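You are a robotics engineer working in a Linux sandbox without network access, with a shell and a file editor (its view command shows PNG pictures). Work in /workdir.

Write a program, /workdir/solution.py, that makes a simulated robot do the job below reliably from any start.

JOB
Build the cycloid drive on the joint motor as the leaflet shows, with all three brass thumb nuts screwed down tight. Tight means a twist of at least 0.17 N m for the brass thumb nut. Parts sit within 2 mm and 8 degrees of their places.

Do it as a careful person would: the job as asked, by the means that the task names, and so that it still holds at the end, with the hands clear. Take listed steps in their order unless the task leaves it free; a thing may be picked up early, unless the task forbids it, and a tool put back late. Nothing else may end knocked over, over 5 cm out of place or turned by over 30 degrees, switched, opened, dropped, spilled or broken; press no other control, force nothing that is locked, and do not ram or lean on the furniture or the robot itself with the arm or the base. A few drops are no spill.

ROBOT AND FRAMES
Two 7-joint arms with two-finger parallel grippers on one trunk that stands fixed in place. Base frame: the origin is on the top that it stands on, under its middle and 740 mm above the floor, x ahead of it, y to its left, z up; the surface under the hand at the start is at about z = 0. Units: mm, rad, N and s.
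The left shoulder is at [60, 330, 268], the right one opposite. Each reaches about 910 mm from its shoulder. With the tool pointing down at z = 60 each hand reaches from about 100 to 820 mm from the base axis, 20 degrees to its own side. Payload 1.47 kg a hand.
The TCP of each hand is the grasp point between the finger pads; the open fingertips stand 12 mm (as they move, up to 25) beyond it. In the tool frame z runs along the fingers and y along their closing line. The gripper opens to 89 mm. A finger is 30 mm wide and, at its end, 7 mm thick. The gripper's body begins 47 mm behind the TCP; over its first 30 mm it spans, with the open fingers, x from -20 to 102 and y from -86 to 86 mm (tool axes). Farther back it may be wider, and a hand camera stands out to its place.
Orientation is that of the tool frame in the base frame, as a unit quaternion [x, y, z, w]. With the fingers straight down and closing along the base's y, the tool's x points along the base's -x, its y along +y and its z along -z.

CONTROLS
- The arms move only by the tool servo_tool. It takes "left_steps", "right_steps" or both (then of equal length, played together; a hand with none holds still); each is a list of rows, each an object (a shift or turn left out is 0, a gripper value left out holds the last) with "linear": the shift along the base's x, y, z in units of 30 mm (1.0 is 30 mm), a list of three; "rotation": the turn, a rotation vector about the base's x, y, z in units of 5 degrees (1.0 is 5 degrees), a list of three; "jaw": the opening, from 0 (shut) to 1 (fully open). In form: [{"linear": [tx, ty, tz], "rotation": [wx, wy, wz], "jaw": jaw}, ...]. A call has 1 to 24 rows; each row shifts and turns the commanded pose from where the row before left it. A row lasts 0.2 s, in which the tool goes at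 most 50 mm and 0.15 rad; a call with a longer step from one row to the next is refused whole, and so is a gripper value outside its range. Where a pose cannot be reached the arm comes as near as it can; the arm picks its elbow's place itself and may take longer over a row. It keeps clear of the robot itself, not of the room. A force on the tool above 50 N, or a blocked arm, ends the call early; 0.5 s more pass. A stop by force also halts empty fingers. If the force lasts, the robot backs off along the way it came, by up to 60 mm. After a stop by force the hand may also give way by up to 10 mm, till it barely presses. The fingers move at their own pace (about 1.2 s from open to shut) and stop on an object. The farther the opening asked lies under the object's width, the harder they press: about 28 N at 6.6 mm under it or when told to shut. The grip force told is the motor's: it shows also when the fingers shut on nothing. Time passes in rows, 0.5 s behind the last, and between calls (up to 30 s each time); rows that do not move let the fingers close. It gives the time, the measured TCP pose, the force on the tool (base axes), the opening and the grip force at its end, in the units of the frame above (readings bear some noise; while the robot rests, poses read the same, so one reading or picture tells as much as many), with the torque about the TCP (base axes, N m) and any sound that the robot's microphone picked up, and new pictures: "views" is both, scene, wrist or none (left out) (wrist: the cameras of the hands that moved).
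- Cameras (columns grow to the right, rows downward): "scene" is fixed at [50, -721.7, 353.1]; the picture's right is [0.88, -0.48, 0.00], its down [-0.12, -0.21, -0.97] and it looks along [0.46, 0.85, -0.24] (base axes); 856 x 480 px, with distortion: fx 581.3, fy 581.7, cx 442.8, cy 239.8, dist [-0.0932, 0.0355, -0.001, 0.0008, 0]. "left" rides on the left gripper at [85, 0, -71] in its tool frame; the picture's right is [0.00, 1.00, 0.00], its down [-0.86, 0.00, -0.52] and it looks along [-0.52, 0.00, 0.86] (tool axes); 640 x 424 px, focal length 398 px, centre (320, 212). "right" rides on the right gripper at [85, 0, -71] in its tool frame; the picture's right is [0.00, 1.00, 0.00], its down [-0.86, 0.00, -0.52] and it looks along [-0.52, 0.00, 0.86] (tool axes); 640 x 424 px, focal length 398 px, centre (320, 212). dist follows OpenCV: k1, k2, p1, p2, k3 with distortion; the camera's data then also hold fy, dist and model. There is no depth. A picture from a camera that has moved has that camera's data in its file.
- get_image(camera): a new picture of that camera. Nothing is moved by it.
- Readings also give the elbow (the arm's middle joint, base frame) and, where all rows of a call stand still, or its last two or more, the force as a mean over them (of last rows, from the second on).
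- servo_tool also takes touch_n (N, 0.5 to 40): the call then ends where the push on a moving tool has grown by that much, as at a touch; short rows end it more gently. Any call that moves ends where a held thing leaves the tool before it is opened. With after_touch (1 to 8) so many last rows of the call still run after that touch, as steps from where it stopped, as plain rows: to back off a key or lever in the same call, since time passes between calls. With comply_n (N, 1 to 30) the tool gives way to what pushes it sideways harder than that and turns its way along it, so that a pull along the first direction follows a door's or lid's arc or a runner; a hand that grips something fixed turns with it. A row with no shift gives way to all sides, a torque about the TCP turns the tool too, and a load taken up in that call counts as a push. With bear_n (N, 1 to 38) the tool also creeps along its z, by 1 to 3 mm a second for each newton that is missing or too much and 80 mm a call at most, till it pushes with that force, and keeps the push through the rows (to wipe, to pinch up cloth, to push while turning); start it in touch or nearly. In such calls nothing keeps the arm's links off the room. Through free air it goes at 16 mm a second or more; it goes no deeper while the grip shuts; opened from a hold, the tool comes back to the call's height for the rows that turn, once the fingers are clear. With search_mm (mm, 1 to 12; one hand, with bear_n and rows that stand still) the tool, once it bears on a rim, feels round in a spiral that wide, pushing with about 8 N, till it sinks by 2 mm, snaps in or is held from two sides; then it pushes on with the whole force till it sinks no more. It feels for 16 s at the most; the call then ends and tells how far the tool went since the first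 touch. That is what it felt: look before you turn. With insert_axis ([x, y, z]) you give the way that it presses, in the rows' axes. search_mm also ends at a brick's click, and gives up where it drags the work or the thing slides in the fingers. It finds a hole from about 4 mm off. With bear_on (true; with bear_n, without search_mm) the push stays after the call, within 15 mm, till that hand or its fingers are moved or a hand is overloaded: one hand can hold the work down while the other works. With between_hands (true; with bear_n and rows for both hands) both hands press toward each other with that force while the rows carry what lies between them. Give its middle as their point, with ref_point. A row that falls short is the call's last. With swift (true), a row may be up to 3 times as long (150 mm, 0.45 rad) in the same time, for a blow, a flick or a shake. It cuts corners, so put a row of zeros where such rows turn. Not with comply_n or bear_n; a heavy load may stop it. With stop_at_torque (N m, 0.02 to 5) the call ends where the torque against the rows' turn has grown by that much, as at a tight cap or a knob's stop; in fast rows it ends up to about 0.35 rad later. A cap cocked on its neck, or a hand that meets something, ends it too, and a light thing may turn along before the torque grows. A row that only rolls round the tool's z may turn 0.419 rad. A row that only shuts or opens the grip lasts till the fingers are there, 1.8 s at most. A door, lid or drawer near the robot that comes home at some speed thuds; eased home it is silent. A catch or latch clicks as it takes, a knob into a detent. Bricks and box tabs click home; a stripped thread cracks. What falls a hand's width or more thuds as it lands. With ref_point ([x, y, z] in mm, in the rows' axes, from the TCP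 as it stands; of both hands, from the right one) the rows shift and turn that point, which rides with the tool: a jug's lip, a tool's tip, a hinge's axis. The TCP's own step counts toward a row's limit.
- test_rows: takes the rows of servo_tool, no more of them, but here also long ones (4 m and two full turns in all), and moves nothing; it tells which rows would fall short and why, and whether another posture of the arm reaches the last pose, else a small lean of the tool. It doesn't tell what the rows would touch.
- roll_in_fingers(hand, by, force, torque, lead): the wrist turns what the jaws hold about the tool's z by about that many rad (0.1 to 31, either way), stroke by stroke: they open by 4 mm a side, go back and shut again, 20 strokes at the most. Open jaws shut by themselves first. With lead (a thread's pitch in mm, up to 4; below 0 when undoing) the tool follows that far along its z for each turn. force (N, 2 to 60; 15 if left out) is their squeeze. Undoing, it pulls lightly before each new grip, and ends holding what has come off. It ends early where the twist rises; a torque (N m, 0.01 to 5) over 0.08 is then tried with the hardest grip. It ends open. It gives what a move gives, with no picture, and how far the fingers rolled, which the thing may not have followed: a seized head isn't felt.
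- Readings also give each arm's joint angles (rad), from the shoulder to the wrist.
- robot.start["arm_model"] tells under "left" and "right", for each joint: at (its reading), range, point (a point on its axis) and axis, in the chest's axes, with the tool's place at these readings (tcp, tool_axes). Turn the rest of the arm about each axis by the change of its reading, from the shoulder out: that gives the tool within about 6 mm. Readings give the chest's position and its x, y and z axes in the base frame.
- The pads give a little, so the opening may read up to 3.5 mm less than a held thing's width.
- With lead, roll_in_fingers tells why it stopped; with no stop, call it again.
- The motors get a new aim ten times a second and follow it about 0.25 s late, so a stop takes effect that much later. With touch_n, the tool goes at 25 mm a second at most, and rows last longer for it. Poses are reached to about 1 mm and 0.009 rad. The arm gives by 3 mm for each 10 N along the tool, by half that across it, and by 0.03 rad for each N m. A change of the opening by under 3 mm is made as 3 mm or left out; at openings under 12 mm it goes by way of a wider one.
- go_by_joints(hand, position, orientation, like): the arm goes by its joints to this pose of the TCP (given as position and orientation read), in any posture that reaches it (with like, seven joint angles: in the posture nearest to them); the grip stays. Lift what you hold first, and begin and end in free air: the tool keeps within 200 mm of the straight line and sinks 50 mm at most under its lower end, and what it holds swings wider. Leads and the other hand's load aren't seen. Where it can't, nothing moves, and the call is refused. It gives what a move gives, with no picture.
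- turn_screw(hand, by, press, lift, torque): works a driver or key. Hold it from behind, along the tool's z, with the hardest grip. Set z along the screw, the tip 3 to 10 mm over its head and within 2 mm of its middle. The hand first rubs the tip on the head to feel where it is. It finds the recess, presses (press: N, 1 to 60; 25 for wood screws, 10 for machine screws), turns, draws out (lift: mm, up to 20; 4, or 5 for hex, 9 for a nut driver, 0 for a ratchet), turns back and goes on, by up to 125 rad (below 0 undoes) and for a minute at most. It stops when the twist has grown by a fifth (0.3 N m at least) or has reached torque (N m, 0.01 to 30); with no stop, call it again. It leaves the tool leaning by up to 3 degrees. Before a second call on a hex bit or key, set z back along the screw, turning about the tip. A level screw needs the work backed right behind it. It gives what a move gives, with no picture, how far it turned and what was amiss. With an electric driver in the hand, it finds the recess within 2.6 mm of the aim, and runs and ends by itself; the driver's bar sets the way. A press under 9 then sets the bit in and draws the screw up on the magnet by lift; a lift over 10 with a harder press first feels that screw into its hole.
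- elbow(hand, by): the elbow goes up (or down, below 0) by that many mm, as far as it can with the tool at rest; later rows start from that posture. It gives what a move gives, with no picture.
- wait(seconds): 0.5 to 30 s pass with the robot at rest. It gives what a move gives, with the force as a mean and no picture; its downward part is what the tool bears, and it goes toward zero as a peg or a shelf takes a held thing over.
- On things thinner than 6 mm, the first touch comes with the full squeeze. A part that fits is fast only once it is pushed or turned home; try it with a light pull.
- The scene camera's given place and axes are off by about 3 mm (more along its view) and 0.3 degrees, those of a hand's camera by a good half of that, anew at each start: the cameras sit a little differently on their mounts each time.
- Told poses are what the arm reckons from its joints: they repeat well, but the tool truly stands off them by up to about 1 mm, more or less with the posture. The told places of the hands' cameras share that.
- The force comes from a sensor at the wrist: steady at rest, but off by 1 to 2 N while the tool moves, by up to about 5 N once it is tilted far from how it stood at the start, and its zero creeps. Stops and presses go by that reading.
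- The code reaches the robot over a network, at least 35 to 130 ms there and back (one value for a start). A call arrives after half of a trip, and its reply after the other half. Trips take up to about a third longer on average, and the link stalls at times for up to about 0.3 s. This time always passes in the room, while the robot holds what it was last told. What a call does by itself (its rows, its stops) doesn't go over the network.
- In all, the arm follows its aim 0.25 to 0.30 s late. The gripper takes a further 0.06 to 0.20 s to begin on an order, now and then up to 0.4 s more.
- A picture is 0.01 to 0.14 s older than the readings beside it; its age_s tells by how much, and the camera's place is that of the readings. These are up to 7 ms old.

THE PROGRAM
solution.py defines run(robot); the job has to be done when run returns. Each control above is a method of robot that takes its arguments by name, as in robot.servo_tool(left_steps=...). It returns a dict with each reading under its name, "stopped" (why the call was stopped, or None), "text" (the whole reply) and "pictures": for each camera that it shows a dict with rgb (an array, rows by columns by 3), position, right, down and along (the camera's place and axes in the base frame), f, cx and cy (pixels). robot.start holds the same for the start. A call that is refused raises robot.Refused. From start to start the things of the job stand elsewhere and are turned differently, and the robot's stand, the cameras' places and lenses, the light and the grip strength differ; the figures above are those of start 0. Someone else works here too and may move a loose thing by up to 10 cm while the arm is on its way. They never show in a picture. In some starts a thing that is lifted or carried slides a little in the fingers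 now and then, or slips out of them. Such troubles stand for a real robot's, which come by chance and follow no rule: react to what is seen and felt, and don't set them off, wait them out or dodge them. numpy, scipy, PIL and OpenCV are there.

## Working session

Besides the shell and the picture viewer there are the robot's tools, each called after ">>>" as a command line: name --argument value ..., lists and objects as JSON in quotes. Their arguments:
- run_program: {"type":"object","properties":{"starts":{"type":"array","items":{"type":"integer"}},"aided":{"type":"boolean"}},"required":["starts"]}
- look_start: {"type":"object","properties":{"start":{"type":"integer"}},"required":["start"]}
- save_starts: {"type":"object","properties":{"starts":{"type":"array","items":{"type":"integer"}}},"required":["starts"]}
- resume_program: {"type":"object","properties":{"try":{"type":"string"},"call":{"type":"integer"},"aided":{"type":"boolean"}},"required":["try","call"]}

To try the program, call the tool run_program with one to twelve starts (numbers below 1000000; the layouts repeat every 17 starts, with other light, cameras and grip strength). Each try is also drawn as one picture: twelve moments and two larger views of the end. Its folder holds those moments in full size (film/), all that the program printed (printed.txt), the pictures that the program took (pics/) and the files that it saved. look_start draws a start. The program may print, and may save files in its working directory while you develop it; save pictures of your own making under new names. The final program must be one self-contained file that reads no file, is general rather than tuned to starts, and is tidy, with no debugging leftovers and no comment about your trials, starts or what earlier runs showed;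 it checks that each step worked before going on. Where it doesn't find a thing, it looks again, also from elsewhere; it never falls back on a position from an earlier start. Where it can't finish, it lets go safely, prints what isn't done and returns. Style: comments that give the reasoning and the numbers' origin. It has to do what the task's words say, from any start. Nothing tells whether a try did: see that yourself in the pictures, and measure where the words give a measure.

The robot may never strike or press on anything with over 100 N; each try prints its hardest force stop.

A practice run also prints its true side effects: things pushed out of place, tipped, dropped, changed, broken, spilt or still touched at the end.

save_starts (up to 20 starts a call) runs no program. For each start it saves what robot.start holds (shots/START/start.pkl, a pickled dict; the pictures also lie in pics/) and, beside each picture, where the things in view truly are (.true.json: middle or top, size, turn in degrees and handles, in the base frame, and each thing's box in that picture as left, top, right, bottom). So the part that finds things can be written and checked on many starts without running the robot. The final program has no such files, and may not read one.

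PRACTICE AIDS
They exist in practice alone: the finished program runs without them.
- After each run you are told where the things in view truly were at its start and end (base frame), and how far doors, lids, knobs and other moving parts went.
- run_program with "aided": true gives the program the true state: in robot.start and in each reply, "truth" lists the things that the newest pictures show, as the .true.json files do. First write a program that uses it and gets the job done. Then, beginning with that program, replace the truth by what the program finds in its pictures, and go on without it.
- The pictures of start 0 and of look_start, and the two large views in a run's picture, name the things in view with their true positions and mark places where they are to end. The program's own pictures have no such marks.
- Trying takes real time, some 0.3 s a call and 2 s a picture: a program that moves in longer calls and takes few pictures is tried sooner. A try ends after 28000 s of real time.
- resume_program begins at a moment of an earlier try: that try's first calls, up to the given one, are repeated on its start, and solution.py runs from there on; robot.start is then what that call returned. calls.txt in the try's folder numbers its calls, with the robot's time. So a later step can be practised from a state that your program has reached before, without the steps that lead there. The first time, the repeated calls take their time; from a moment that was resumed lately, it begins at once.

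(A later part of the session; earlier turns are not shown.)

```bash
cd /workdir/dev; wc -l p*.py; cat mk.sh; cat p1_base.py p5_arm.py
```

```text
  120 p1_base.py
   61 p2_view.py
  334 p3_shapes.py
  143 p4_survey.py
  157 p5_arm.py
  558 p6_job.py
 1373 total
cd /workdir/dev; cat p1_base.py p2_view.py p3_shapes.py p4_survey.py p5_arm.py p6_job.py > core.py; cat core.py tail.py $1 > ../solution.py; python3 -m pyflakes core.py 2>/dev/null || python3 -c "import core"
"""Builds the cycloid drive on the joint motor, in the leaflet's order.

The hand cameras survey the table and are calibrated on the motor. Each part is looked at from close by, gripped,
measured in the fingers, lowered by touch and checked in a picture. Lengths are in mm, angles in rad; the sizes of the
parts and of the gripper were measured in the hand cameras' pictures.
"""
import re
from collections import namedtuple
from contextlib import suppress
from functools import lru_cache
from itertools import cycle, islice, product

import cv2
import numpy as np
from scipy.spatial.transform import Rotation

TURN = 2 * np.pi


class Trouble(Exception):
    """A step went wrong in a way that the program can't mend."""


class Missed(Exception):
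    """A part is not where it was thought to be, so the table has to be looked over again."""


def unit(angle):
    return np.stack([np.cos(angle), np.sin(angle)], -1)


def bearing(vector):
    return np.arctan2(vector[1], vector[0])


def wrap(angle, period=TURN):
    return (angle + period / 2) % period - period / 2


def spin(vector):
    return Rotation.from_rotvec(vector).as_matrix()


def lattice(*axes):
    return np.stack(np.meshgrid(*axes, indexing='ij'), -1)


def attitude(yaw, lean=0., twist=0.):
    """Axes turned by twist about z, then leant by lifting the side that x points to, then turned by yaw."""
    return Rotation.from_euler('ZYZ', [yaw, -lean, twist]).as_matrix()


def placed(points, pose):
    """Where the points of a thing are when it stands at the pose (x, y, z, yaw[, lean[, twist]])."""
    return points @ attitude(*pose[3:]).T + pose[:3]


def pose_of(place, axes):
    yaw, lean = bearing(-axes[:, 2]), np.arccos(np.clip(axes[2, 2], -1, 1))
    return np.r_[place, yaw, lean, bearing(axes[:, 0] @ attitude(yaw, lean))]


def drum(x, y, radius, bottom, top):
    """Points round an upright cylinder."""
    angle, z = lattice(np.arange(16) * TURN / 16, np.linspace(bottom, top, 5)).reshape(-1, 2).T
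    return np.c_[[x, y] + radius * unit(angle), z]


def gap(points, cylinders):
    """The least distance of the points from the upright cylinders (x, y, radius, bottom, top), up to 50 mm."""
    x, y, radius, bottom, top = np.reshape(cylinders, (-1, 5)).T
    aside = np.hypot(points[:, :1] - x, points[:, 1:2] - y) - radius
    return np.maximum(aside, np.maximum(points[:, 2:] - top, bottom - points[:, 2:])).min(initial=50)


# ---------------------------------------------------------------- the robot's build

SHOULDER = {'left': np.array([60., 330.]), 'right': np.array([60., -330.])}
FULL_OPENING = 89.

# Upright cylinders (x, y, radius, bottom, top): the arms' feet, columns and shoulders, the trunk and its bracket.
ROBOT = [(*at, *size) for at in SHOULDER.values() for size in ((64, 0, 12), (50, 0, 200), (70, 200, 340))] \
    + [(0, 0, 47, 0, 60), (0, 0, 40, 60, 400), (45, 0, 30, 75, 115)]

# The hand frame is the tool frame turned over: x points to the camera's side and z up the wrist.
FLIP = np.diag([1., -1., -1.])
# The camera's nominal place and axes (right, down, along) in the hand frame; calibration finds what it is off by.
CAMERA_PLACE = np.array([85., 0., 71.])
CAMERA_AXES = np.array([[0, -1, 0], [-.856, 0, .517], [-.517, 0, -.856]]).T
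# Boxes (x0, x1, y0, y1, z0, z1) in the hand frame. A finger's count y from its pad and z from its tip.
FINGER = [(-15, 15, 0, 7, 0, 20), (-15, 15, 0, 12.5, 20, 43), (-16, 16, 0, 31, 43, 56), (-17, 17, 0, 55, 56, 95)]
BODY = [(-25, 32, -54, 54, 43, 150), (-56, -25, -35, 35, 78, 118), (30, 103, -24, 24, 56, 85),
        (103, 116, -24, 24, 70, 97), (-40, 40, -40, 40, 150, 280)]


def tip_reach(opening):
    """How far the fingertips stand beyond the TCP; the fingers swing back as they open."""
    return np.interp(opening, [30, 45, 60, 89], [25.1, 23.7, 21, 12.3])


def tip_depth(opening, lean):
    """How far the lowest corner of the fingertips lies under the TCP."""
    return tip_reach(opening) * np.cos(lean) + 15 * abs(np.sin(lean))


def finger_boxes(opening):
    return [(x0, x1, *sorted(side * (opening / 2 + np.array([y0, y1]))), z0 - tip_reach(opening), z1 - tip_reach(opening))
            for x0, x1, y0, y1, z0, z1 in FINGER for side in (-1, 1)]


@lru_cache
def hand_points(opening):
    """Points on the hand's surface: close together on the fingers, which pass between pins, sparse elsewhere."""
    points = []
    for box in finger_boxes(opening) + BODY:
        low, high = np.array(box[::2], float), np.array(box[1::2], float)
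        counts = np.ceil((high - low) / ([3.5, 3.5, 10] if low[2] < 10 else 18)).astype(int) + 1
        block = lattice(*map(np.linspace, low, high, counts)).reshape(-1, 3)
        points.append(block[((block == low) | (block == high)).any(1)])
    return np.concatenate(points)


# ---------------------------------------------------------------- moving an arm

PARKED = {'left': np.array([400., 340, 360, 0, 0]), 'right': np.array([400., -340, 360, 0, 0])}
# Joint angles near the parked poses. An arm keeps its posture from there on; the left elbow has to lean in, off the wall.
POSTURE = {'left': [-1., -.7, .7, 2.1, .4, 1.6, -.45], 'right': [0, -.48, 0, 2.19, 0, 1.42, 0]}


class Arm:
    """One arm. A pose is (x, y, z, yaw, lean) of its hand frame, with the yaw not wrapped: joint 7 has its ends."""

    def __init__(self, robot, side):
        self.robot, self.side, self.shoulder = robot, side, SHOULDER[side]
        self.model, self.chest = robot.start['arm_model'][side], robot.start['chest position']
        self.mount, self.motor = np.zeros(6), None
        self.held, self.span = None, 0.  # the part in the hand frame, and the opening at which it is held
        self.yaw, self.usual_swing = 0., None
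        self.read(robot.start, anew=True)

    def read(self, reply, anew=False):
        """Takes in a reply; anew, rows count from where the tool stands. Gives why the call stopped, or None."""
        stopped = reply['stopped']
        self.place = np.array(reply[self.side + '_position'], float)
        self.axes = Rotation.from_quat(reply[self.side + '_orientation']).as_matrix() @ FLIP
        self.opening, self.elbow = reply[self.side + '_gripper_width'], np.array(reply[self.side + '_elbow'])
        self.joints = np.array(reply[self.side + '_joint angles'])
        self.yaw += wrap(bearing(self.axes[:, 1]) - TURN / 4 - self.yaw)
        lost = self.held and (self.opening < self.span - 3 or 'left the tool' in (stopped or ''))
        if anew or stopped or lost:
            self.aim = self.place, self.axes
        if lost:
            self.held = None
            raise Missed
        return stopped

    def outward(self, place):
        """The yaw that puts the camera on the far side from the shoulder: the middle of joint 7's range."""
        return bearing(place[:2] - self.shoulder)

    def wrist_range(self, pose):
        """How far from the shoulder's axis the wrist is: under 205 mm the elbow is at its end, over 690 it is straight."""
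        return np.hypot(*(pose[:2] - 250 * np.sin(pose[4]) * unit(pose[3]) - self.shoulder))

    def pose(self):
        place, axes = self.aim
        return np.r_[place, self.yaw + wrap(bearing(axes[:, 1]) - TURN / 4 - self.yaw), np.arctan2(axes[2, 0], axes[2, 2])]

    def arc(self, start, goal, step):
        """Poses from start to goal that swing round the shoulder, so that the arm never folds up on the way."""
        first, last = (np.r_[np.hypot(*(pose[:2] - self.shoulder)), self.outward(pose), pose[2:]] for pose in (start, goal))
        change = last - first
        length = np.linalg.norm(change[:3] * [1, max(first[0], last[0]), 1])
        count = int(np.ceil(max(length / step, np.hypot(*change[3:]) / .125, 1)))  # a row may turn 0.15 rad
        way = first + np.arange(1, count + 1)[:, None] / count * change
        return list(np.c_[self.shoulder + way[:, :1] * unit(way[:, 1]), way[:, 2:]])

    def through(self, stops, step):
        return [pose for start, goal in zip([self.pose(), *stops], stops) for pose in self.arc(start, goal, step)]

    def rows(self, frames):
        return [{'linear': list((place - before) / 30),
                 'rotation': list(Rotation.from_matrix(axes @ turned.T).as_rotvec(degrees=True) / 5)}
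                for (before, turned), (place, axes) in zip([self.aim, *frames], frames)]

    def reaches(self, way, then):
        """Whether the arm can follow the way and then take these poses. The test takes 24 rows, so the way is thinned out."""
        poses = way[::-1][::len(way) // (24 - len(then)) + 1][::-1] + list(then)
        rows = self.rows([(pose[:3], attitude(*pose[3:])) for pose in poses])
        return 'every row is in reach' in self.robot.test_rows(**{self.side + '_steps': rows})['text']

    def forecast(self, poses):
        """The joint angles and the elbow's place at each pose.

        The arm turns its joints as little as it can, so its way is foreseen by the pseudo-inverse of its model.
        """
        joints = self.joints
        for pose in np.repeat(poses, 2, 0):  # two Newton steps to each, damped near singular postures
            axes = np.r_[self.model['axis'], self.model['tool_axes']]
            points = np.r_[self.model['point'], [self.model['tcp']]] + self.chest
            for k, turn in reversed(list(enumerate(spin(axes[:7] * (joints - self.model['at'])[:, None])))):
                axes[k:], points[k:] = axes[k:] @ turn.T, (points[k:] - points[k]) @ turn.T + points[k]
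            turn = Rotation.from_matrix(attitude(*pose[3:]) @ FLIP @ axes[7:]).as_rotvec()
            # Folded up, the arm raises its elbow to keep the forearm off the shoulder: this sum stays under 3.16 rad.
            folding = np.array([0, 0, np.sign(joints[2]) / 4, 1, 0, 0, 0])
            excess = max(folding @ joints - 3.16, 0)
            slopes = np.c_[np.cross(axes[:7], points[7] - points[:7]) / 300, axes[:7], 3 * folding * (excess > 0)]
            wanted = np.r_[(pose[:3] - points[7]) / 300, turn, -3 * excess]  # 300 mm count as 1 rad
            joints = joints + slopes @ np.linalg.solve(slopes.T @ slopes + .003 * np.eye(7), wanted)
            yield joints, points[3]

    def behaves(self, poses, most_y):
        """Whether the elbow stays under this y on the way, and no joint meets its end: there the elbow would jump round."""
        (low, high), doubt = np.transpose(self.model['range']) + [[.06], [-.06]], 0
        for joints, elbow in self.forecast(poses):
            doubt = 80 if abs(joints[1]) < .2 else doubt  # from an upright upper arm on, the forecast is that loose
            beyond = abs(joints - joints.clip(low, high)) > abs(self.joints - self.joints.clip(low, high)) + .01
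            if beyond.any() or elbow[1] > max(most_y - doubt, self.elbow[1] + 5):
                return False
        return True

    def play(self, frames, opening=None, **options):
        """Moves through (place, axes) frames. Gives why it stopped on the way, or None."""
        for first in range(0, len(frames), 24):
            rows = self.rows(frames[first:first + 24])
            if opening is not None:
                rows[0]['jaw'] = opening / FULL_OPENING
            self.aim = frames[first + len(rows) - 1]
            stopped = self.read(self.robot.servo_tool(**{self.side + '_steps': rows}, **options))
            if stopped or np.linalg.norm(self.place - self.aim[0]) > 5:
                self.aim = self.place, self.axes
                return stopped or 'the arm fell short'
        return None

    def go(self, stops, opening=None, step=40., **options):
        return self.play([(pose[:3], attitude(*pose[3:])) for pose in self.through(stops, step)], opening, **options)

    def shift(self, by, turn=(0, 0, 0), step=20., **options):
        """A straight move from the commanded pose. A last row that stands still lets the arm settle."""
        count = int(np.ceil(max(np.linalg.norm(by) / step, np.linalg.norm(turn) / .1, 1)))
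        return self.play([(self.aim[0] + share * np.array(by), spin(share * np.array(turn)) @ self.aim[1])
                          for share in np.minimum(np.arange(1, count + 2) / count, 1)], **options)

    def home_in(self, goal):
        """The arm reaches poses in steps of about 1 mm and 0.01 rad. This takes the step that is nearest the goal."""
        for _ in range(3):
            off, turn = goal[:3] - self.place, Rotation.from_matrix(attitude(*goal[3:]) @ self.axes.T).as_rotvec()
            if abs(off[:2]).max() < .6 and abs(turn).max() < .007:
                return
            self.shift(np.round(off * .9), turn * (abs(turn) > .006))

    def swing(self):
        """How far the elbow stands beside the upright plane through shoulder and hand."""
        return (self.elbow[:2] - self.shoulder) @ unit(self.outward(self.place) + TURN / 4)

    def swung_out(self):
        """The elbow can creep round over many moves."""
        return self.usual_swing is None or abs(self.swing() - self.usual_swing) > 30

    def take_posture(self):
        goal = PARKED[self.side]
        orientation = Rotation.from_matrix(attitude(*goal[3:]) @ FLIP).as_quat()
        reply = self.robot.go_by_joints(hand=self.side, position=list(goal[:3]), orientation=list(orientation),
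                                        like=POSTURE[self.side])
        self.yaw = goal[3]
        self.read(reply, anew=True)
        self.usual_swing = self.swing()

    def jaws(self, opening):
        self.held = None
        self.read(self.robot.servo_tool(**{self.side + '_steps': [{'jaw': opening / FULL_OPENING}]}))

    def look(self):
        """A picture bears no readings, so they are taken just before it, with the arm at rest."""
        self.read(self.robot.wait(seconds=.5))
        picture = self.robot.get_image(camera=self.side)['pictures'][self.side]
        return View(picture, self.place, self.axes, self.opening, self.mount)
```

```bash
cd /workdir/dev; sed -n 1,420p p6_job.py
```

```text
# ---------------------------------------------------------------- the workplace

# Poses for the survey, all above the leaflet's top. Two rows: one looks back at the arms' feet, one ahead.
SURVEY = {'left': [(540, 330, 340, 0, .35), (540, 80, 340, 0, .35), (340, 80, 330, -.3, 0), (340, 340, 330, 0, 0)],
          'right': [(540, -260, 340, 0, .35), (540, -40, 340, 0, .35), (340, -80, 330, .3, 0), (340, -300, 330, 0, 0)]}
MARGIN = 8  # kept from everything on the way
FOREARM = 135  # kept between elbow and wall: the forearm's axis passes 78 mm off the elbow, and it is 45 mm in radius
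LIFT = 16  # parts are carried this low over the table: just above the small ones, and not far to fall


def raised(pose, by):
    return pose + [0, 0, by, 0, 0]


def backed(pose, by):
    """The hand drawn back along its fingers."""
    return pose + np.r_[by * attitude(*pose[3:])[:, 2], 0, 0]


class Workplace:
    """What stands where, and how the hands get about without touching it."""

    def __init__(self, robot):
        self.robot = robot
        self.arms = [Arm(robot, side) for side in SHOULDER]
        self.busy = None
        self.motor = self.leaflet = self.fixed = None
        self.cam = np.zeros(2)
        self.loose, self.built, self.mistaken = [], [], []
        self.wanted = dict.fromkeys(KINDS, 1) | {'roller': len(PINS), 'nut': len(POSTS)}
        self.shifts = cycle([(0, 0), (-25, 70), (30, -70)])

    def solids(self, besides=None):
        return np.concatenate([self.fixed] + [part.solids() for part in self.loose + self.built if part is not besides])

    @staticmethod
    def near(points, solids):
        """The solids that come within 30 mm of the points' box."""
        low, high = points.min(0) - 30, points.max(0) + 30
        aside = np.linalg.norm(solids[:, :2] - solids[:, :2].clip(low[:2], high[:2]), axis=1)
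        return solids[(aside < solids[:, 2]) & (solids[:, 4] > low[2])]

    def clearance(self, points, poses, solids):
        """The least gap that these points of the hand frame keep, over all poses; the hand's body also from the table."""
        gaps = []
        for pose in poses:
            at = placed(points, pose)
            gaps += [gap(at, self.near(at, solids)), at[points[:, 2] > 40, 2].min()]
        return min(gaps)

    def headroom(self, points, pose, solids):
        """The least z of the hand at which these points of it pass over the table and what stands on it."""
        at = placed(points, raised(pose, -pose[2]))
        x, y, radius, _, top = self.near(at, solids[solids[:, 4] < 300]).T  # what is taller has to be gone round
        over = np.hypot(at[:, :1] - x, at[:, 1:2] - y) < radius + MARGIN
        return (np.max(over * (top + MARGIN), axis=1, initial=LIFT) - at[:, 2]).max()

    @staticmethod
    def bulk(arm, opening=None):
        """Points on the hand and on what it holds."""
        return np.concatenate([hand_points(max(arm.opening, opening or 0))] + ([arm.held.points()] if arm.held else []))

    def travel(self, arm, goal, opening=None, then=()):
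        """Goes to the goal by a clear way, provided that the arm can then take the further poses. Tells whether it did.

        An empty hand flies level; one with a part keeps low, and climbs only over what is in the way.
        """
        points, solids, step = self.bulk(arm, opening), self.solids(), 20 if arm.held else 35
        for detour in (False, True):
            start = arm.pose()
            middle = (start + goal) / 2
            middle[:2] = arm.shoulder + 360 * unit(arm.outward(middle))
            way = np.array([start] + arm.through([middle] * detour + [goal], step))
            heights = np.array([self.headroom(points, pose, solids) for pose in way])
            if arm.held:
                apart = np.maximum(abs(np.arange(len(way))[:, None] - np.arange(len(way))) - 1, 0)
                way[:, 2] = np.maximum((heights - 25 * apart).max(1), min(start[2], goal[2]))
            else:
                way[:, 2] = max(*heights, start[2], goal[2])
            way = arm.through([*way, goal], 1.3 * step)
            if self.clearance(points, way, solids) >= min(MARGIN, self.clearance(points, [start, goal], solids)) - 2 \
                    and arm.behaves([*way, *then], self.motor[1] + WALL - FOREARM) \
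                    and arm.reaches(way, then) and not arm.go(way, opening):
                return True
        return False

    def engage(self, arm):
        """Only one arm works at a time; the other waits high up on its own side."""
        if self.busy not in (None, arm):
            self.park(self.busy)
        if arm.swung_out():
            self.park(arm)
        self.busy = arm

    def park(self, arm):
        """An elbow that has crept over toward the wall would swing into it on a level way, so it goes back by the joints."""
        goal, level = PARKED[arm.side], self.motor is not None and arm.swing() < arm.usual_swing + 80
        arrived = np.allclose(arm.place, goal[:3], atol=2) or level and self.travel(arm, goal)
        if not arrived:
            arm.shift([0, 0, max(goal[2] - arm.place[2], 0)])
        if not arrived or arm.swung_out():
            arm.take_posture()
        self.busy = None

    def overview(self, arm, shift):
        """Pictures of this arm's half of the table, with the fingers shut so that they hide little."""
        self.engage(arm)
        self.park(arm)
        views = []
        for pose in SURVEY[arm.side]:
            arm.go([pose + np.r_[shift, 0, 0, 0]], opening=0)
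            views.append(arm.look())
        arm.go([PARKED[arm.side]])
        return views

    def round_motor(self, arm):
        """Close pictures of the motor from four sides."""
        self.engage(arm)
        yaws = arm.outward(self.motor) + np.array([-1.9, -.65, .65, 1.9])
        return [arm.look() for yaw in yaws if self.travel(arm, np.r_[self.motor[:2] + 25 * unit(yaw), 195, yaw, 0], 0)]

    def calibrate(self, arm):
        """Each arm keeps its own figure of the motor, so that its own errors cancel."""
        views = self.round_motor(arm)
        if len(views) < 2:
            raise Trouble(f'the {arm.side} hand could not look at the motor')
        quarters = [[self.motor + [0, 0, 0, k * TURN / 4 + turn] for turn in np.linspace(-.15, .15, 7)] for k in range(4)]
        guesses = [search(views[:1], motor_shape, poses, 10, step=2) for poses in quarters]
        arm.motor, arm.mount, share = max((calibrate(views, pose) for pose in guesses), key=lambda result: result[2])
        if share < .4:
            raise Trouble('the motor does not look as expected')
        for view in views:
            view.remount(arm.mount)
        self.cam += unit(find_cam(views, arm.motor))
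        self.motor, self.fixed = arm.motor, fixed_solids(arm.motor, bearing(self.cam), self.leaflet)

    def survey(self):
        """Finds all loose parts anew. If any is missing, it adds views from other places and from round the motor."""
        views = []
        for _ in range(2):
            shift = next(self.shifts)
            fresh = [(arm, self.overview(arm, shift)) for arm in self.arms]
            views += [view for _, some in fresh for view in some]
            if self.motor is None:
                place, quality = find_motor(views)
                if quality < .3:
                    continue
                self.motor = np.r_[place, 0, 0]
                self.leaflet = find_leaflet(views, self.motor)
                self.fixed = fixed_solids(self.motor, 0, self.leaflet)
                for arm, some in fresh:
                    self.calibrate(arm)
                    for view in some:
                        view.remount(arm.mount)
            self.sort_out(views)
            if not self.missing():
                return
        if self.motor is None:
            raise Trouble('the motor was not found')
        views += self.round_motor(self.arms[int(self.motor[1] < 0)])
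        for name in self.missing():
            self.hunt(name, views)

    def missing(self):
        return [name for name, count in self.wanted.items() for _ in range(count - sum(part.name == name for part in self.loose))]

    def zone(self, name):
        """The cells of TABLE where this part may yet be: between wall and rig, and off the parts already found."""
        zone = (TABLE[..., 0] > 40) & (TABLE[..., 1] > self.motor[1] + RIG) & (TABLE[..., 1] < self.motor[1] + WALL - 10)
        for *centre, radius, _, _ in [solid for part in self.loose for solid in part.solids()]:
            zone &= np.linalg.norm(TABLE - centre, axis=2) > radius + 3
        for part in self.mistaken:
            zone &= (np.linalg.norm(TABLE - part.middle[:2], axis=2) > 8) | (part.name != name)
        return zone

    def sort_out(self, views):
        """Lists the parts on the open table, the plainest first. Each is masked out, so that one next to it shows alone."""
        masks = [mask_without(view, motor_bodies(self.motor) + [leaflet_points(self.leaflet)]) for view in views]
        self.loose = []
        for name in LIKENESS:
            for _ in range(self.wanted[name]):
                quality, *spot = likeliest(name, views, masks, self.zone(name), 0)
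                if quality < (.6 if name in BARE_STEEL else .45):
                    break
                part = Part.resting(name, spot)
                if name == 'cover':  # its arms are in the way of other things
                    part, _ = part.located(views, 3, (3, 3, 0, 0, .1), turns=np.arange(0, TURN / 3, .1))
                self.loose.append(part)
                mask_out(part, views, masks)

    def hunt(self, name, views):
        """Looks for a part that may have fallen on its side, or onto the motor's plate, its deck or what is built on it.

        The likeliest places, two on the motor and three beside it, are tested by fitting the part's edges there.
        """
        masks, zone, found = [mask_without(view, [leaflet_points(self.leaflet)]) for view in views], self.zone(name), []

        def test(quality, *spot):
            middle = np.add([spot], [0, 0, 7])
            showing = [view for view, mask in zip(views, masks) if sample(mask, view.project(middle))[0]]
            if quality > .15 and showing:
                nearest = sorted(showing, key=lambda view: np.linalg.norm(view.eye - middle))[:3]
                part, share = Part.resting(name, spot, astray=True).identified(nearest, 9)
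                found.append((share + quality / 2, part))

        for part in self.loose + [part for part in self.built if {part.name, name} <= {'roller', 'nut'}]:
            mask_out(part, views, masks)
        deck = zone & (np.linalg.norm(TABLE - self.motor[:2], axis=2) < 75)
        for place in sorted(likeliest(name, views, masks, deck, z) for z in range(46, 95, 8))[-2:]:
            test(*place)
        for view, mask in zip(views, masks):
            view.block(drum(*self.motor[:2], 72, 38, 46), mask)
        for _ in range(3):
            place = likeliest(name, views, masks, zone, 3)
            zone &= np.linalg.norm(TABLE - place[1:3], axis=2) > 25
            test(*place)
        if found:
            self.loose.append(max(found, key=lambda result: result[0])[1])


# ---------------------------------------------------------------- picking up and putting down

# Leans of the hand. Beyond the first the camera would meet the table, beyond the last the gripper's body.
LEANS = (-.7, -.6, -.45, -.3, 0, .5, .75, 1., 1.15)
# The leans, offsets and skews to choose a grip from.
SQUARELY = (0,), [(0, 0), (0, 5)], (0,)
AMONG_PINS = (0,), [*product(np.linspace(-13.5, 13.5, 13), (0, 3))], (0, -.25, .25, -.5, .5)
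LEANING = LEANS, [*product((0, -5, 5, -10, 10), (0, 3)), (0, 6)], (0,)
# pose: of the hand when it grips; width: of the part between the pads; opening: of the fingers on their way there;
# rest: the lean at which the part can be put down from this grip.
Grasp = namedtuple('Grasp', 'cost arm pose width opening rest')


def lowerings(held, width):
    """(cost, lean of the hand, the part's lean at rest) for the ways to put a held part down, the best first.

    Leaning the hand stands a fallen part up: let go within 0.5 rad of upright, it drops onto its foot.
    """
    ways = []
    for lean in LEANS:
        part = held.moved(np.zeros(3), attitude(0, lean))
        fall = max(part.bottom() + tip_depth(width, lean) + 1.5, 0)  # where the fingertips meet the table first
        ways += [(20 * rank + 8 * abs(part.tilt - rest) + fall + abs(lean), lean, rest)
                 for rank, rest in enumerate(held.kind.rests) if abs(part.tilt - rest) < (.25 if rest else .52)]
    return sorted(ways)


class Picker(Workplace):
    def __init__(self, robot):
        super().__init__(robot)
        self.failed = []  # poses at which a grip came to nothing

    def grasps(self, part, leans, offsets, skews):
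        """Ways to grip the part, the best first. An offset is how far across the pads it lies, and how far the hand is raised."""
        kind, solids, found = part.kind, self.solids(part), []
        floor, length = part.bottom() + kind.ledge * (part.tilt < .5), max(solid[4] for solid in kind.solids)
        if not part.lying:
            sides = [(yaw, kind.width, kind.width) for yaw in np.arange(24) * TURN / 24]
        else:  # taken across its axis or by its ends; if askew, the pads turn it straight
            sizes = np.array([kind.width, length])
            sides = [(part.pose[3] + k * TURN / 4 + skew, sizes[k % 2], np.roll(sizes, k) @ abs(unit(skew)))
                     for k, skew in product(range(4), skews)]
        for (yaw, width, span), lean, (aside, rise) in product(sides, leans, offsets):
            axes, opening = attitude(yaw, lean), round(span) + (5 if part.astray else 10)
            place = part.middle - axes @ [aside, 0, 4 - tip_reach(width)]
            place[2] = max(place[2], floor + 2.2 + tip_depth(width, lean)) + rise
            held, points, pose = part.gripped(place, axes), hand_points(opening), np.r_[place, yaw, lean]
            ways = lowerings(held, width)
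            # The pads have to cover the part's middle or, on an upright part, at least its top 3 mm.
            spots = [held.middle] + [held.place + (length - 3) * held.axes[:, 2]] * int(part.tilt < .5)
            hold = max(min(z + tip_reach(width), 15 - abs(x), 4) for x, _, z in spots)
            if not ways or hold < 1:
                continue
            room = min(self.clearance(points, [backed(pose, by) for by in (0, 45, 100, 160)], solids),
                       5 * gap((placed(points, pose) - part.place) @ part.axes, kind.solids))
            for arm in self.arms:
                turn = wrap(yaw - arm.outward(place))
                if room > 1.2 and abs(turn) < 2.65 and 205 < arm.wrist_range(pose) < 690:  # joint 7 ends at about 3 rad
                    across = max(-place[1] * np.sign(arm.shoulder[1]), 0)
                    cost = ways[0][0] + abs(arm.wrist_range(pose) - 380) / 60 + across / 40 + 2 * (arm is not self.busy) \
                        + abs(turn) + 4 * abs(lean) + rise - min(room, 10) - hold \
                        + 8 * sum(np.allclose(place, at, atol=15) and np.allclose(axes, its, atol=.4) for at, its in self.failed)
                    found.append(Grasp(cost, arm, np.r_[place, arm.outward(place) + turn, lean], width, opening, ways[0][2]))
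        return sorted(found, key=lambda grasp: grasp.cost)

    def approach(self, part):
        """Brings a hand to where it looks at the part; upright and squarely if possible. Gives the grasp, or None."""
        for choices in [AMONG_PINS, LEANING] if part.astray else [SQUARELY, LEANING] if part.tilt < .1 else [LEANING]:
            grasps = self.grasps(part, *choices)
            for arm, rest in dict.fromkeys((grasp.arm, grasp.rest) for grasp in grasps):
                self.engage(arm)
                for grasp in [grasp for grasp in grasps if (grasp.arm, grasp.rest) == (arm, rest)][:30]:
                    if abs(arm.opening - grasp.opening) > 3:
                        arm.jaws(grasp.opening)  # how near the arm goes to the robot's body depends on it
                    if self.travel(arm, backed(grasp.pose, 160), then=[backed(grasp.pose, by) for by in (80, -3, 80, 160)]):
                        return grasp
        return None

    def examine(self, grasp, part):
        """Looks at the part from afar and from close by. Gives it as it is found, and the grasp's pose shifted onto it."""
        arm, views, found = grasp.arm, part.views[-2:], part
        for reach in (9, 4):
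            views.append(arm.look())
            found, _ = found.identified(views, reach)
            if found.fitted(views[-1:], np.zeros(5))[1] < .3:  # the newest picture counts: someone may have moved it
                self.mistaken = self.mistaken[-2:] + [part]
                arm.go([backed(grasp.pose, 160)])
                raise Missed
            pose, found.views = grasp.pose + np.r_[found.middle - part.middle, 0, 0], views
            if self.clearance(hand_points(grasp.opening), [backed(pose, 45)], self.solids(part)) < 1:
                return found, None
            arm.go([backed(pose, 45)])
        same = abs(found.tilt - part.tilt) < .3 and abs(found.axes[:, 2] @ part.axes[:, 2]) > .985
        clear = self.clearance(hand_points(grasp.opening), [pose], self.solids(part)) > .8
        return found, pose if same and clear and arm.reaches([], [pose]) else None

    def pick(self, name):
        """Tries to pick up a part of this name, the one nearest the motor first. Gives the arm that holds it, or None."""
        parts = sorted((part for part in self.loose if part.name == name), key=lambda part: np.hypot(*(part.place[:2] - self.motor[:2])))
        for part in parts:
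            grasp = self.approach(part)
            if grasp:
                break
        else:
            self.mistaken = self.mistaken[-2:] + parts[:1]
            raise Missed
        arm = grasp.arm
        found, pose = self.examine(grasp, part)
        self.loose[self.loose.index(part)] = found
        if pose is not None:
            found.views = []
            near = backed(pose, 45)
            arm.home_in(near)
            if not arm.shift(np.r_[(pose - near)[:2], pose[2] - arm.place[2]], step=5, touch_n=6):
                arm.jaws(0)
                if abs(arm.opening - grasp.width + 1) < 3:
                    return self.lift(arm, found)
                arm.jaws(grasp.opening)
        self.failed.append((grasp.pose[:3], attitude(*grasp.pose[3:])))
        arm.go([backed(arm.pose(), 100)])
        return None

    def lift(self, arm, part):
        arm.held, arm.span = part.gripped(arm.place, arm.axes), arm.opening
        self.loose.remove(part)
        # Further out from among the motor's pins or from beside the robot; the hub's pins show from 40 mm up.
        far = part.astray or abs(arm.pose()[4]) > .1 or part.name == 'hub'
        if 'force' in (arm.shift(arm.axes[:, 2] * (45 if far else LIFT), step=5, touch_n=10) or ''):
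            arm.jaws(arm.span + 6)
            raise Trouble(f'the {part.name} is stuck')
        return arm

    def set_aside(self, arm):
        """Puts the held part down at a free place: upright if it can, else so that the next grip can stand it up."""
        held, start, solids = arm.held, arm.pose(), self.solids()
        opening, size = arm.span + 12, np.linalg.norm(held.points() - held.middle, axis=1).max()
        spots = [np.r_[arm.shoulder + radius * unit(angle), 0] for radius in range(310, 540, 30) for angle in np.arange(-1.3, 1.3, .1)]
        spots = [spot for spot in spots if spot[0] > 180 and gap(spot[None], solids - [0, 0, -size, 10, -10]) > 30]

        def suits(down, laid):
            return self.clearance(hand_points(opening), [down, backed(down, 80)], solids) > 6 \
                and (laid.tilt < .1 or any(grasp.rest == 0 for grasp in self.grasps(laid, LEANS, [(0, 3)], (0,))))

        for _, lean, rest in lowerings(held, arm.span):
            places = []
            for spot, turn in product(spots, np.arange(-2, 2.1, .5)):
                yaw = arm.outward(spot) + turn
                part = held.moved(np.zeros(3), attitude(yaw, lean))
                down = np.r_[(spot - part.middle)[:2], max(-part.bottom(), tip_depth(arm.span, lean) + 1.5), yaw, lean]
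                if 250 < arm.wrist_range(down) < 600:
                    laid = Part.resting(held.name, spot, part.pose[3] if rest else part.heading, rest)
                    places.append((np.hypot(*(down - start)[:2]) + 60 * abs(yaw - start[3]) + 40 * abs(turn), down, laid))
            nearest = sorted(places, key=lambda place: place[0])[::3]  # neighbours mostly fail alike
            for _, down, laid in islice((place for place in nearest if suits(*place[1:])), 20):
                if self.travel(arm, raised(down, LIFT), then=[raised(down, -4), backed(down, 80), raised(down, 200)]):
                    arm.shift([0, 0, -LIFT - 2], step=2, touch_n=3)
                    arm.jaws(opening)
                    arm.go([backed(down, 80)], step=20)
                    self.loose.append(laid)
                    return
        raise Trouble(f'there is no free place to put the {held.name} down')


# ---------------------------------------------------------------- the job

TIGHT = .17  # N m, as the job asks
NUT_HOME = 77  # the top of the cover's arms
NUDGES = [(0, 0, 0), (1, 0, 0), (-1, 0, 0), (0, 1, 0), (0, -1, 0), (0, 0, .01), (0, 0, -.01)]  # x, y, yaw


class Job(Picker):
    def __init__(self, robot):
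        super().__init__(robot)
        self.slack = 0  # nuts that are on but didn't take the torque

    @staticmethod
    def measure(arm, reach, depth, spread, swing=0.):
        """Finds how the part sits in the fingers. Of the two, a shift along x or z, one has to be taken as known."""
        turns = np.linspace(-swing, swing, 2 * int(swing / .05) + 1)
        part, share = arm.held.located([arm.look().in_hand()], reach, spread, depth, turns)
        if share > .3:
            arm.held = part

    @staticmethod
    def hand_for(held, seat, yaw):
        """The upright hand's pose that brings the held part to its seat."""
        return np.r_[seat.place - attitude(yaw) @ held.place, yaw, 0]

    def carry(self, arm, seat):
        """Brings the held part over its seat, with the fingers turned to where they have room. Tells whether it did."""
        held, kind, solids, start, outward = arm.held, seat.kind, self.solids(), arm.pose(), arm.outward(seat.place)
        yaws = outward + wrap(seat.heading - held.heading - outward + np.arange(0, TURN - .01, kind.period or TURN / 48))
        hand = hand_points(kind.width + 5)
        hand = hand[hand[:, 2] > 1 - tip_reach(kind.width)]  # the tips themselves come close to what the part rests on

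        def cost(yaw):
            room = self.clearance(hand, [self.hand_for(held, seat, yaw)], solids)
            return abs(yaw - outward) + .3 * abs(yaw - start[3]) - 3 * min(room, 3.5)
```

```bash
cd /workdir/dev; sed -n 420,560p p6_job.py; cat tail.py exp_stress.py
```

```text
            return abs(yaw - outward) + .3 * abs(yaw - start[3]) - 3 * min(room, 3.5)

        for yaw in sorted(yaws[abs(yaws - outward) < 2.4], key=cost)[:12]:
            down = self.hand_for(held, seat, yaw)
            over = max(self.headroom(self.bulk(arm), down, solids) - down[2], kind.entry + MARGIN - kind.seat)
            if self.travel(arm, raised(down, over), then=[down]):
                return True
        return False

    def insert(self, arm, seat):
        """Lowers the part onto its seat by touch. Tells whether it got there.

        A part that lands on top of its pin feels its way on. The cover would be levered round in the fingers by that,
        as its holes are far out, so it is lifted and tried one step of the arm further to each side.
        """
        kind, hover, wide = seat.kind, arm.pose(), seat.name == 'cover'
        for *aside, turn in NUDGES if wide else NUDGES[:1] * 2:
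            self.measure(arm, 1, 6, (.4, .4, 3, 0, .004))  # on the way it may have slid down in the fingers
            yaw = hover[3] + (wrap(seat.heading - arm.held.heading - hover[3], kind.period) if kind.period else 0)
            down = self.hand_for(arm.held, seat, yaw + turn) + [*aside, 0, 0, 0]
            entry = raised(down, kind.entry + 5 - kind.seat)
            if not arm.go([raised(down, max(hover[2], entry[2]) - down[2]), entry], step=5, touch_n=6):
                arm.home_in(entry)
                arm.shift([0, 0, down[2] - 3 - arm.place[2]], step=1.5 if wide else 3, touch_n=4)
            if arm.place[2] > down[2] + 2.5 and not wide:
                arm.read(self.robot.servo_tool(**{arm.side + '_steps': [{}] * 4}, bear_n=12, search_mm=3), anew=True)
            off = arm.place - down[:3]
            if -6 < off[2] <= 2.5 and np.hypot(*off[:2]) < 4:  # deeper or farther off, it sank beside its pin
                return True
            arm.shift([0, 0, hover[2] - arm.place[2]], step=10)
        return False

    def roll(self, arm, by, torque):
        """Turns the nut with the hardest grip, along its M6 x 1 thread. Tells whether it took the torque.

        The hand sinks with the lead even while the pads slip, and fingertips that rubbed on the cover would feign a twist.
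        """
        lowest = NUT_HOME + tip_reach(KINDS['nut'].width) + 1.5
        if arm.place[2] < lowest + 2.5:
            arm.shift([0, 0, lowest + 3.5 - arm.place[2]])
        reply = self.robot.roll_in_fingers(hand=arm.side, by=by, force=60, torque=torque, lead=1)
        stopped = arm.read(reply, anew=True) or ''
        slipped = re.search(r'about ([\d.]+) N m', stopped)
        return arm.place[2] > lowest and ('rose to the torque' in stopped or bool(slipped) and float(slipped[1]) >= torque)

    def screw_down(self, arm):
        """Runs the nut down its 6 turns till it takes a little over the torque asked. Tells whether it did."""
        arm.held = None
        tight = any(self.roll(arm, 25, TIGHT + .01) for _ in range(7))
        self.roll(arm, 6, .25)  # a margin: as much more as the pads can give, which for a weak grip is about 0.2 N m
        return tight

    def sits(self, arm, seat):
        """The part as it is seen on its seat, or None. In doubt, the hand looks again from another side."""
        for turn in (0, -.7 * np.sign(arm.yaw - arm.outward(seat.place))):
            arm.go([np.r_[arm.aim[0][:2], 170 if seat.name == 'hub' else 150, arm.pose()[3] + turn, 0]], step=20)
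            part, share = seat.located([arm.look()], 1, (.5, .5, 2, 0, .05))
            if share > .35 and abs(part.place[2] - seat.place[2]) < 3:
                return Part(seat.name, seat.place, part.axes)
        return None

    def put_on(self, arm, at, yaw):
        """Brings the held part to its place on the motor and leaves it there. Gives it as it is seen to sit, or None."""
        name, kind = arm.held.name, arm.held.kind
        self.measure(arm, 3, 0, (1, .5, .3, 0, .05), kind.period / 2)
        seat = Part(name, placed(np.r_[at, kind.seat], arm.motor), attitude(arm.motor[3] + yaw))
        if not (self.carry(arm, seat) and self.insert(arm, seat)):
            return None
        if name == 'nut':
            tight = self.screw_down(arm)
            seat = Part(name, np.r_[seat.place[:2], NUT_HOME], seat.axes)
        else:
            arm.jaws(kind.width + 5)
        part = self.sits(arm, seat)
        if not part:
            raise Missed
        self.slack += name == 'nut' and not tight
        return part

    def build(self, name, at, yaw=0.):
        """Puts one part on the motor; at and yaw are its place in the motor's frame."""
        for _ in range(14):
            try:
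                arm = self.pick(name)
                if not arm:
                    continue
                # Only a part that was taken squarely from the table sits in the fingers as it has to on the motor.
                square = arm.held.pose[4] < .1 and abs(arm.pose()[4]) < .1 and abs(arm.held.middle[0]) < 3 and not arm.held.astray
                part = square and self.put_on(arm, at, yaw)
                if part:
                    self.built.append(part)
                    self.wanted[name] -= 1
                    return part
                self.set_aside(arm)
            except Missed:
                self.survey()
        raise Trouble(f'the {name} could not be put in its place')

    def assemble(self):
        for arm in self.arms[::-1]:  # the right one first: it starts in the middle, in the left one's way
            self.park(arm)
        self.survey()
        for pin in PINS:
            self.build('roller', pin)
        # Along the cam the disc has a hollow against the rollers; it turns back by a seventh of the cam's turn.
        cam = bearing(self.cam)
        self.build('small bearing', ECCENTRIC * unit(cam))
        disc = self.build('disc', ECCENTRIC * unit(cam), (np.pi - cam) / 7)
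        self.build('hub', (0, 0), disc.heading - self.motor[3])  # its pins go into the holes, one in each lobe
        self.build('large bearing', (0, 0))
        self.build('cover', (0, 0))
        for post in POSTS:
            self.build('nut', post)
        if self.slack:
            raise Trouble(f'{self.slack} of the nuts did not take {TIGHT} N m')

    def clear_hands(self):
        """Puts down what a hand still holds, where it is if there is no better place, and parks it."""
        arm = self.busy
        if arm:
            with suppress(Trouble, Missed):
                if arm.held:
                    self.set_aside(arm)
            with suppress(Missed):
                if arm.held:
                    arm.shift([0, 0, -arm.place[2]], step=5, touch_n=3)
                    arm.jaws(arm.span + 6)
            self.park(arm)


def run(robot):
    job = Job(robot)
    try:
        job.assemble()
        print('The drive is built and its three nuts are tight.')
    except (Trouble, robot.Refused) as trouble:
        print(f'Not finished: {trouble}. Still to be put on:', {name: count for name, count in job.wanted.items() if count})
    with suppress(robot.Refused):
        job.clear_hands()


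# ======== development logging
import pickle, time, sys
np.set_printoptions(suppress=True, precision=2, linewidth=200)
LOG=open('log.txt','w'); PICS={}; TRUTH={}; STATE={'t':0,'n':0}
def log(*a): print(f"[{STATE['n']} {STATE['t']:.0f}]",*a,file=LOG,flush=True)
def _wrap(owner,name,show):
    f=owner[name] if isinstance(owner,dict) else getattr(owner,name)
    def g(*a,**k):
        try: r=f(*a,**k)
        except (Missed,Trouble) as e:
            if not getattr(e,'told',0): log(name,'RAISED',repr(e)); e.told=1
            raise
        m=show(r,*a,**k)
        if m is not None: log(name,m)
        return r
    if isinstance(owner,dict): owner[name]=g
    else: setattr(owner,name,g)
class Spy:
    def __init__(s,r): s.r=r; s.start=r.start; s.Refused=r.Refused
    def __getattr__(s,n):
        def f(**k):
            try: o=getattr(s.r,n)(**k)
            except s.Refused as e: log('REFUSED',n,e); raise
            STATE['t']=o.get('t',STATE['t']); STATE['n']+=1
            for t in o.get('truth',[]) or []: TRUTH[t['name'],tuple(t['centre']),t['yaw'],t.get('tilt')]=dict(t,n=STATE['n'])
            side=k.get('hand') or ('left' if 'left_steps' in k else 'right')
            if 'left_elbow' in o and o['left_elbow'][1]>STATE.get('elbow',(-999,))[0]: STATE['elbow']=(o['left_elbow'][1],STATE['n'],o['left_position'])
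            if side+'_finger_force' in o: STATE['grip',side]=max(STATE.get(('grip',side),0),o[side+'_finger_force'])
            if n=='get_image': STATE['pic']=o['pictures'][k['camera']]; STATE['truth']=o.get('truth')
            elif n=='test_rows':
                if 'every' not in o['text']: log('  test',side,o['text'][:110])
            elif o.get('stopped') or 'search_mm' in k or n not in('servo_tool','wait') or 'sound' in o['text']:
                log('  ',n,side,{a:b for a,b in k.items() if 'steps' not in a and a not in('hand','position','orientation','like')},o[side+'_position'],o[side+'_force'],o[side+'_gripper_width'],(o['stopped'] or '')[:90],[l for l in o['text'].split('\n') if any(w in l for w in ('sound','rolled','went'))])
            return o
        return f
def _look(v,arm):
    p=dict(STATE['pic']); p.update(tcp=arm.place,axes=arm.axes,w=arm.opening,side=arm.side,mount=arm.mount,truth=STATE['truth']); PICS[STATE['n']]=p; v.n=STATE['n']
_wrap(Arm,'look',_look)
def _d(p): return f'{p.name}{"*"*p.astray} {p.middle} tilt {p.tilt:.2f} yaw {p.pose[3] if p.tilt>.5 else p.heading:.2f}'
def _located(r,part,views,*a,**k):
    v=views[-1]; hand=bool(np.linalg.norm(v.eye[:2]-[85,0])<8)
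    PICS[v.n].setdefault('fits',[]).append((part.name,part.pose,r[0].pose,r[1],hand))
    if sys._getframe(2).f_code.co_name=='identified': return None
    return f'{"hand " if hand else ""}{_d(r[0])} d {r[0].middle-part.middle} share {r[1]:.2f}'
_wrap(Part,'located',_located)
_wrap(Part,'identified',lambda r,p,*a:f'{_d(r[0])} share {r[1]:.2f}')
_wrap(Arm,'home_in',lambda r,a,g:f'{a.place-g[:3]}' if abs((a.place-g[:3])[:2]).max()>.6 else None)
_wrap(Arm,'play',lambda r,a,*b,**k:f'{r} {a.place}' if r and 'short' in r else None)
_wrap(Workplace,'calibrate',lambda r,j,a:f'{a.side} motor {a.motor[:2]} {a.motor[3]:.4f} mount {a.mount} cam {np.degrees(bearing(j.cam)):.1f} leaflet {j.leaflet}')
_wrap(Workplace,'sort_out',lambda r,j,v:f'{len(j.loose)}/{sum(j.wanted.values())} '+' '.join(f'{p.name[:2]}({p.pose[0]:.0f},{p.pose[1]:.0f})' for p in j.loose))
_wrap(globals(),'likeliest',lambda r,n,*a:f'{n} {np.array(r)}' if r[0]<.7 and (r[0]>.12 or r[3]<4) else None)
_wrap(Workplace,'hunt',lambda r,j,n,v:_d(j.loose[-1]) if j.loose else 'nothing')
_wrap(Workplace,'travel',lambda r,j,a,g,*b,**k:None if r else f'no {a.side} {g}')
_wrap(Picker,'approach',lambda r,j,p:_d(p)+(f' {r.arm.side} {r.pose} cost {r.cost:.1f} elbow {r.arm.elbow} swing {r.arm.swing():.0f}' if r else ' NONE'))
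_wrap(Picker,'examine',lambda r,*a:'REPLAN' if r[1] is None else None)
_wrap(Picker,'pick',lambda r,j,n:f'{_d(r.held)} w {r.opening} at {r.place}' if r else 'None')
_wrap(Picker,'set_aside',lambda r,j,a:f'{_d(j.loose[-1])} hand {a.pose()}')
_wrap(Job,'carry',lambda r,j,a,s:None if r else 'False')
_wrap(Job,'insert',lambda r,j,a,s:f'{s.name} {r} yaw {a.yaw:.2f} off {a.place+a.axes@a.held.place-s.place} w {a.opening}')
_wrap(Job,'put_on',lambda r,*a:None)
_behaves=Arm.behaves; _go=Arm.go
def behaves(a,poses,most): STATE['most']=most; return _behaves(a,poses,most)
def go(a,stops,opening=None,step=40.,**o):
    f=list(a.forecast(a.through(stops,step)+list(stops[-1:]))) if a.side=='left' and 'most' in STATE else None
    r=_go(a,stops,opening,step,**o)
    if f and not r and (abs(f[-1][1]-a.elbow).max()>35 or a.elbow[1]>STATE['most']): log('ELBOW',a.elbow,'forecast',f[-1][1].round(),'most',round(STATE['most']),a.pose(),a.joints)
    return r
Arm.behaves=behaves; Arm.go=go
_run=run
def run(robot):
    t0=time.process_time()
    try: _run(Spy(robot))
    finally:
        for p in PICS.values(): p['rgb']=cv2.imencode('.png',p['rgb'])[1]
        pickle.dump((PICS,list(TRUTH.values())),open('P.pkl','wb')); log('cpu',round(time.process_time()-t0),'grip',STATE.get(('grip','left')),STATE.get(('grip','right')),'elbow y',STATE.get('elbow'))
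# practice only: lets parts go on the way, to exercise the recovery
ROLLERS=0; NUTS=2
RNG=np.random.default_rng(int(time.time()*1000)%2**32)
_carry=Job.carry; _play=Arm.play; ARMED={'on':False,'due':False,'surveys':0}
def carry(self,arm,seat):
    ARMED['on']=ARMED['due']; ARMED['due']=False; ARMED['job']=self
    try: return _carry(self,arm,seat)
    finally: ARMED['on']=False
def play(self,frames,opening=None,**o):
    if not(ARMED['on'] and self.held): return _play(self,frames,opening,**o)
    ARMED['on']=False; held=self.held; name=held.name; pts=Job.bulk(self); self.held=None; job=ARMED['job']
    d=np.cumsum(np.linalg.norm(np.diff([self.place]+[f[0] for f in frames],axis=0),axis=1)); k=min(int(np.searchsorted(d,RNG.uniform(.05,1)*min(280,d[-1]))),len(frames)-1)
    if k>1: _play(self,frames[:k-1])
    lean=0
    if name=='hub' or RNG.random()<.4 and name not in('cover','disc'):
        p=self.pose(); goal=p+[0,0,15,0,.85]
        if job.clearance(pts,[goal,(p+goal)/2],job.solids())>5 and self.behaves(self.through([goal],20),STATE['most']): self.go([goal]); lean=1
    _play(self,[self.aim] if lean else frames[max(k-1,0):k+1],opening=self.span+14); log('DROPPED',name,self.place,lean); self.aim=self.place,self.axes
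    if lean: self.go([p+[0,0,60,0,0]])
    raise Missed
Job.carry=carry; Arm.play=play
_survey=Job.survey
def survey(self):
    ARMED['surveys']+=1
    if ARMED['surveys']>3: raise Trouble('GAVE UP')
    _survey(self)
Job.survey=survey
_build=Job.build; COUNT={'roller':0,'nut':0}
def build(self,name,at,yaw=0.):
    if name in COUNT:
        COUNT[name]+=1
        if COUNT[name]>{'roller':ROLLERS,'nut':NUTS}[name]: return
    ARMED.update(due=True,surveys=0)
    r=_build(self,name,at,yaw); log('BUILT False',name); return r
Job.build=build
def screw_down(self,arm):
    arm.held=None; arm.read(self.robot.roll_in_fingers(hand=arm.side,by=6,force=15,torque=.25,lead=1),anew=True); return True
Job.screw_down=screw_down
_sits=Job.sits
def sits(self,arm,seat):
    if seat.name=='nut': seat=Part('nut',np.r_[seat.place[:2],81.5],seat.axes)
    return _sits(self,arm,seat)
Job.sits=sits
```

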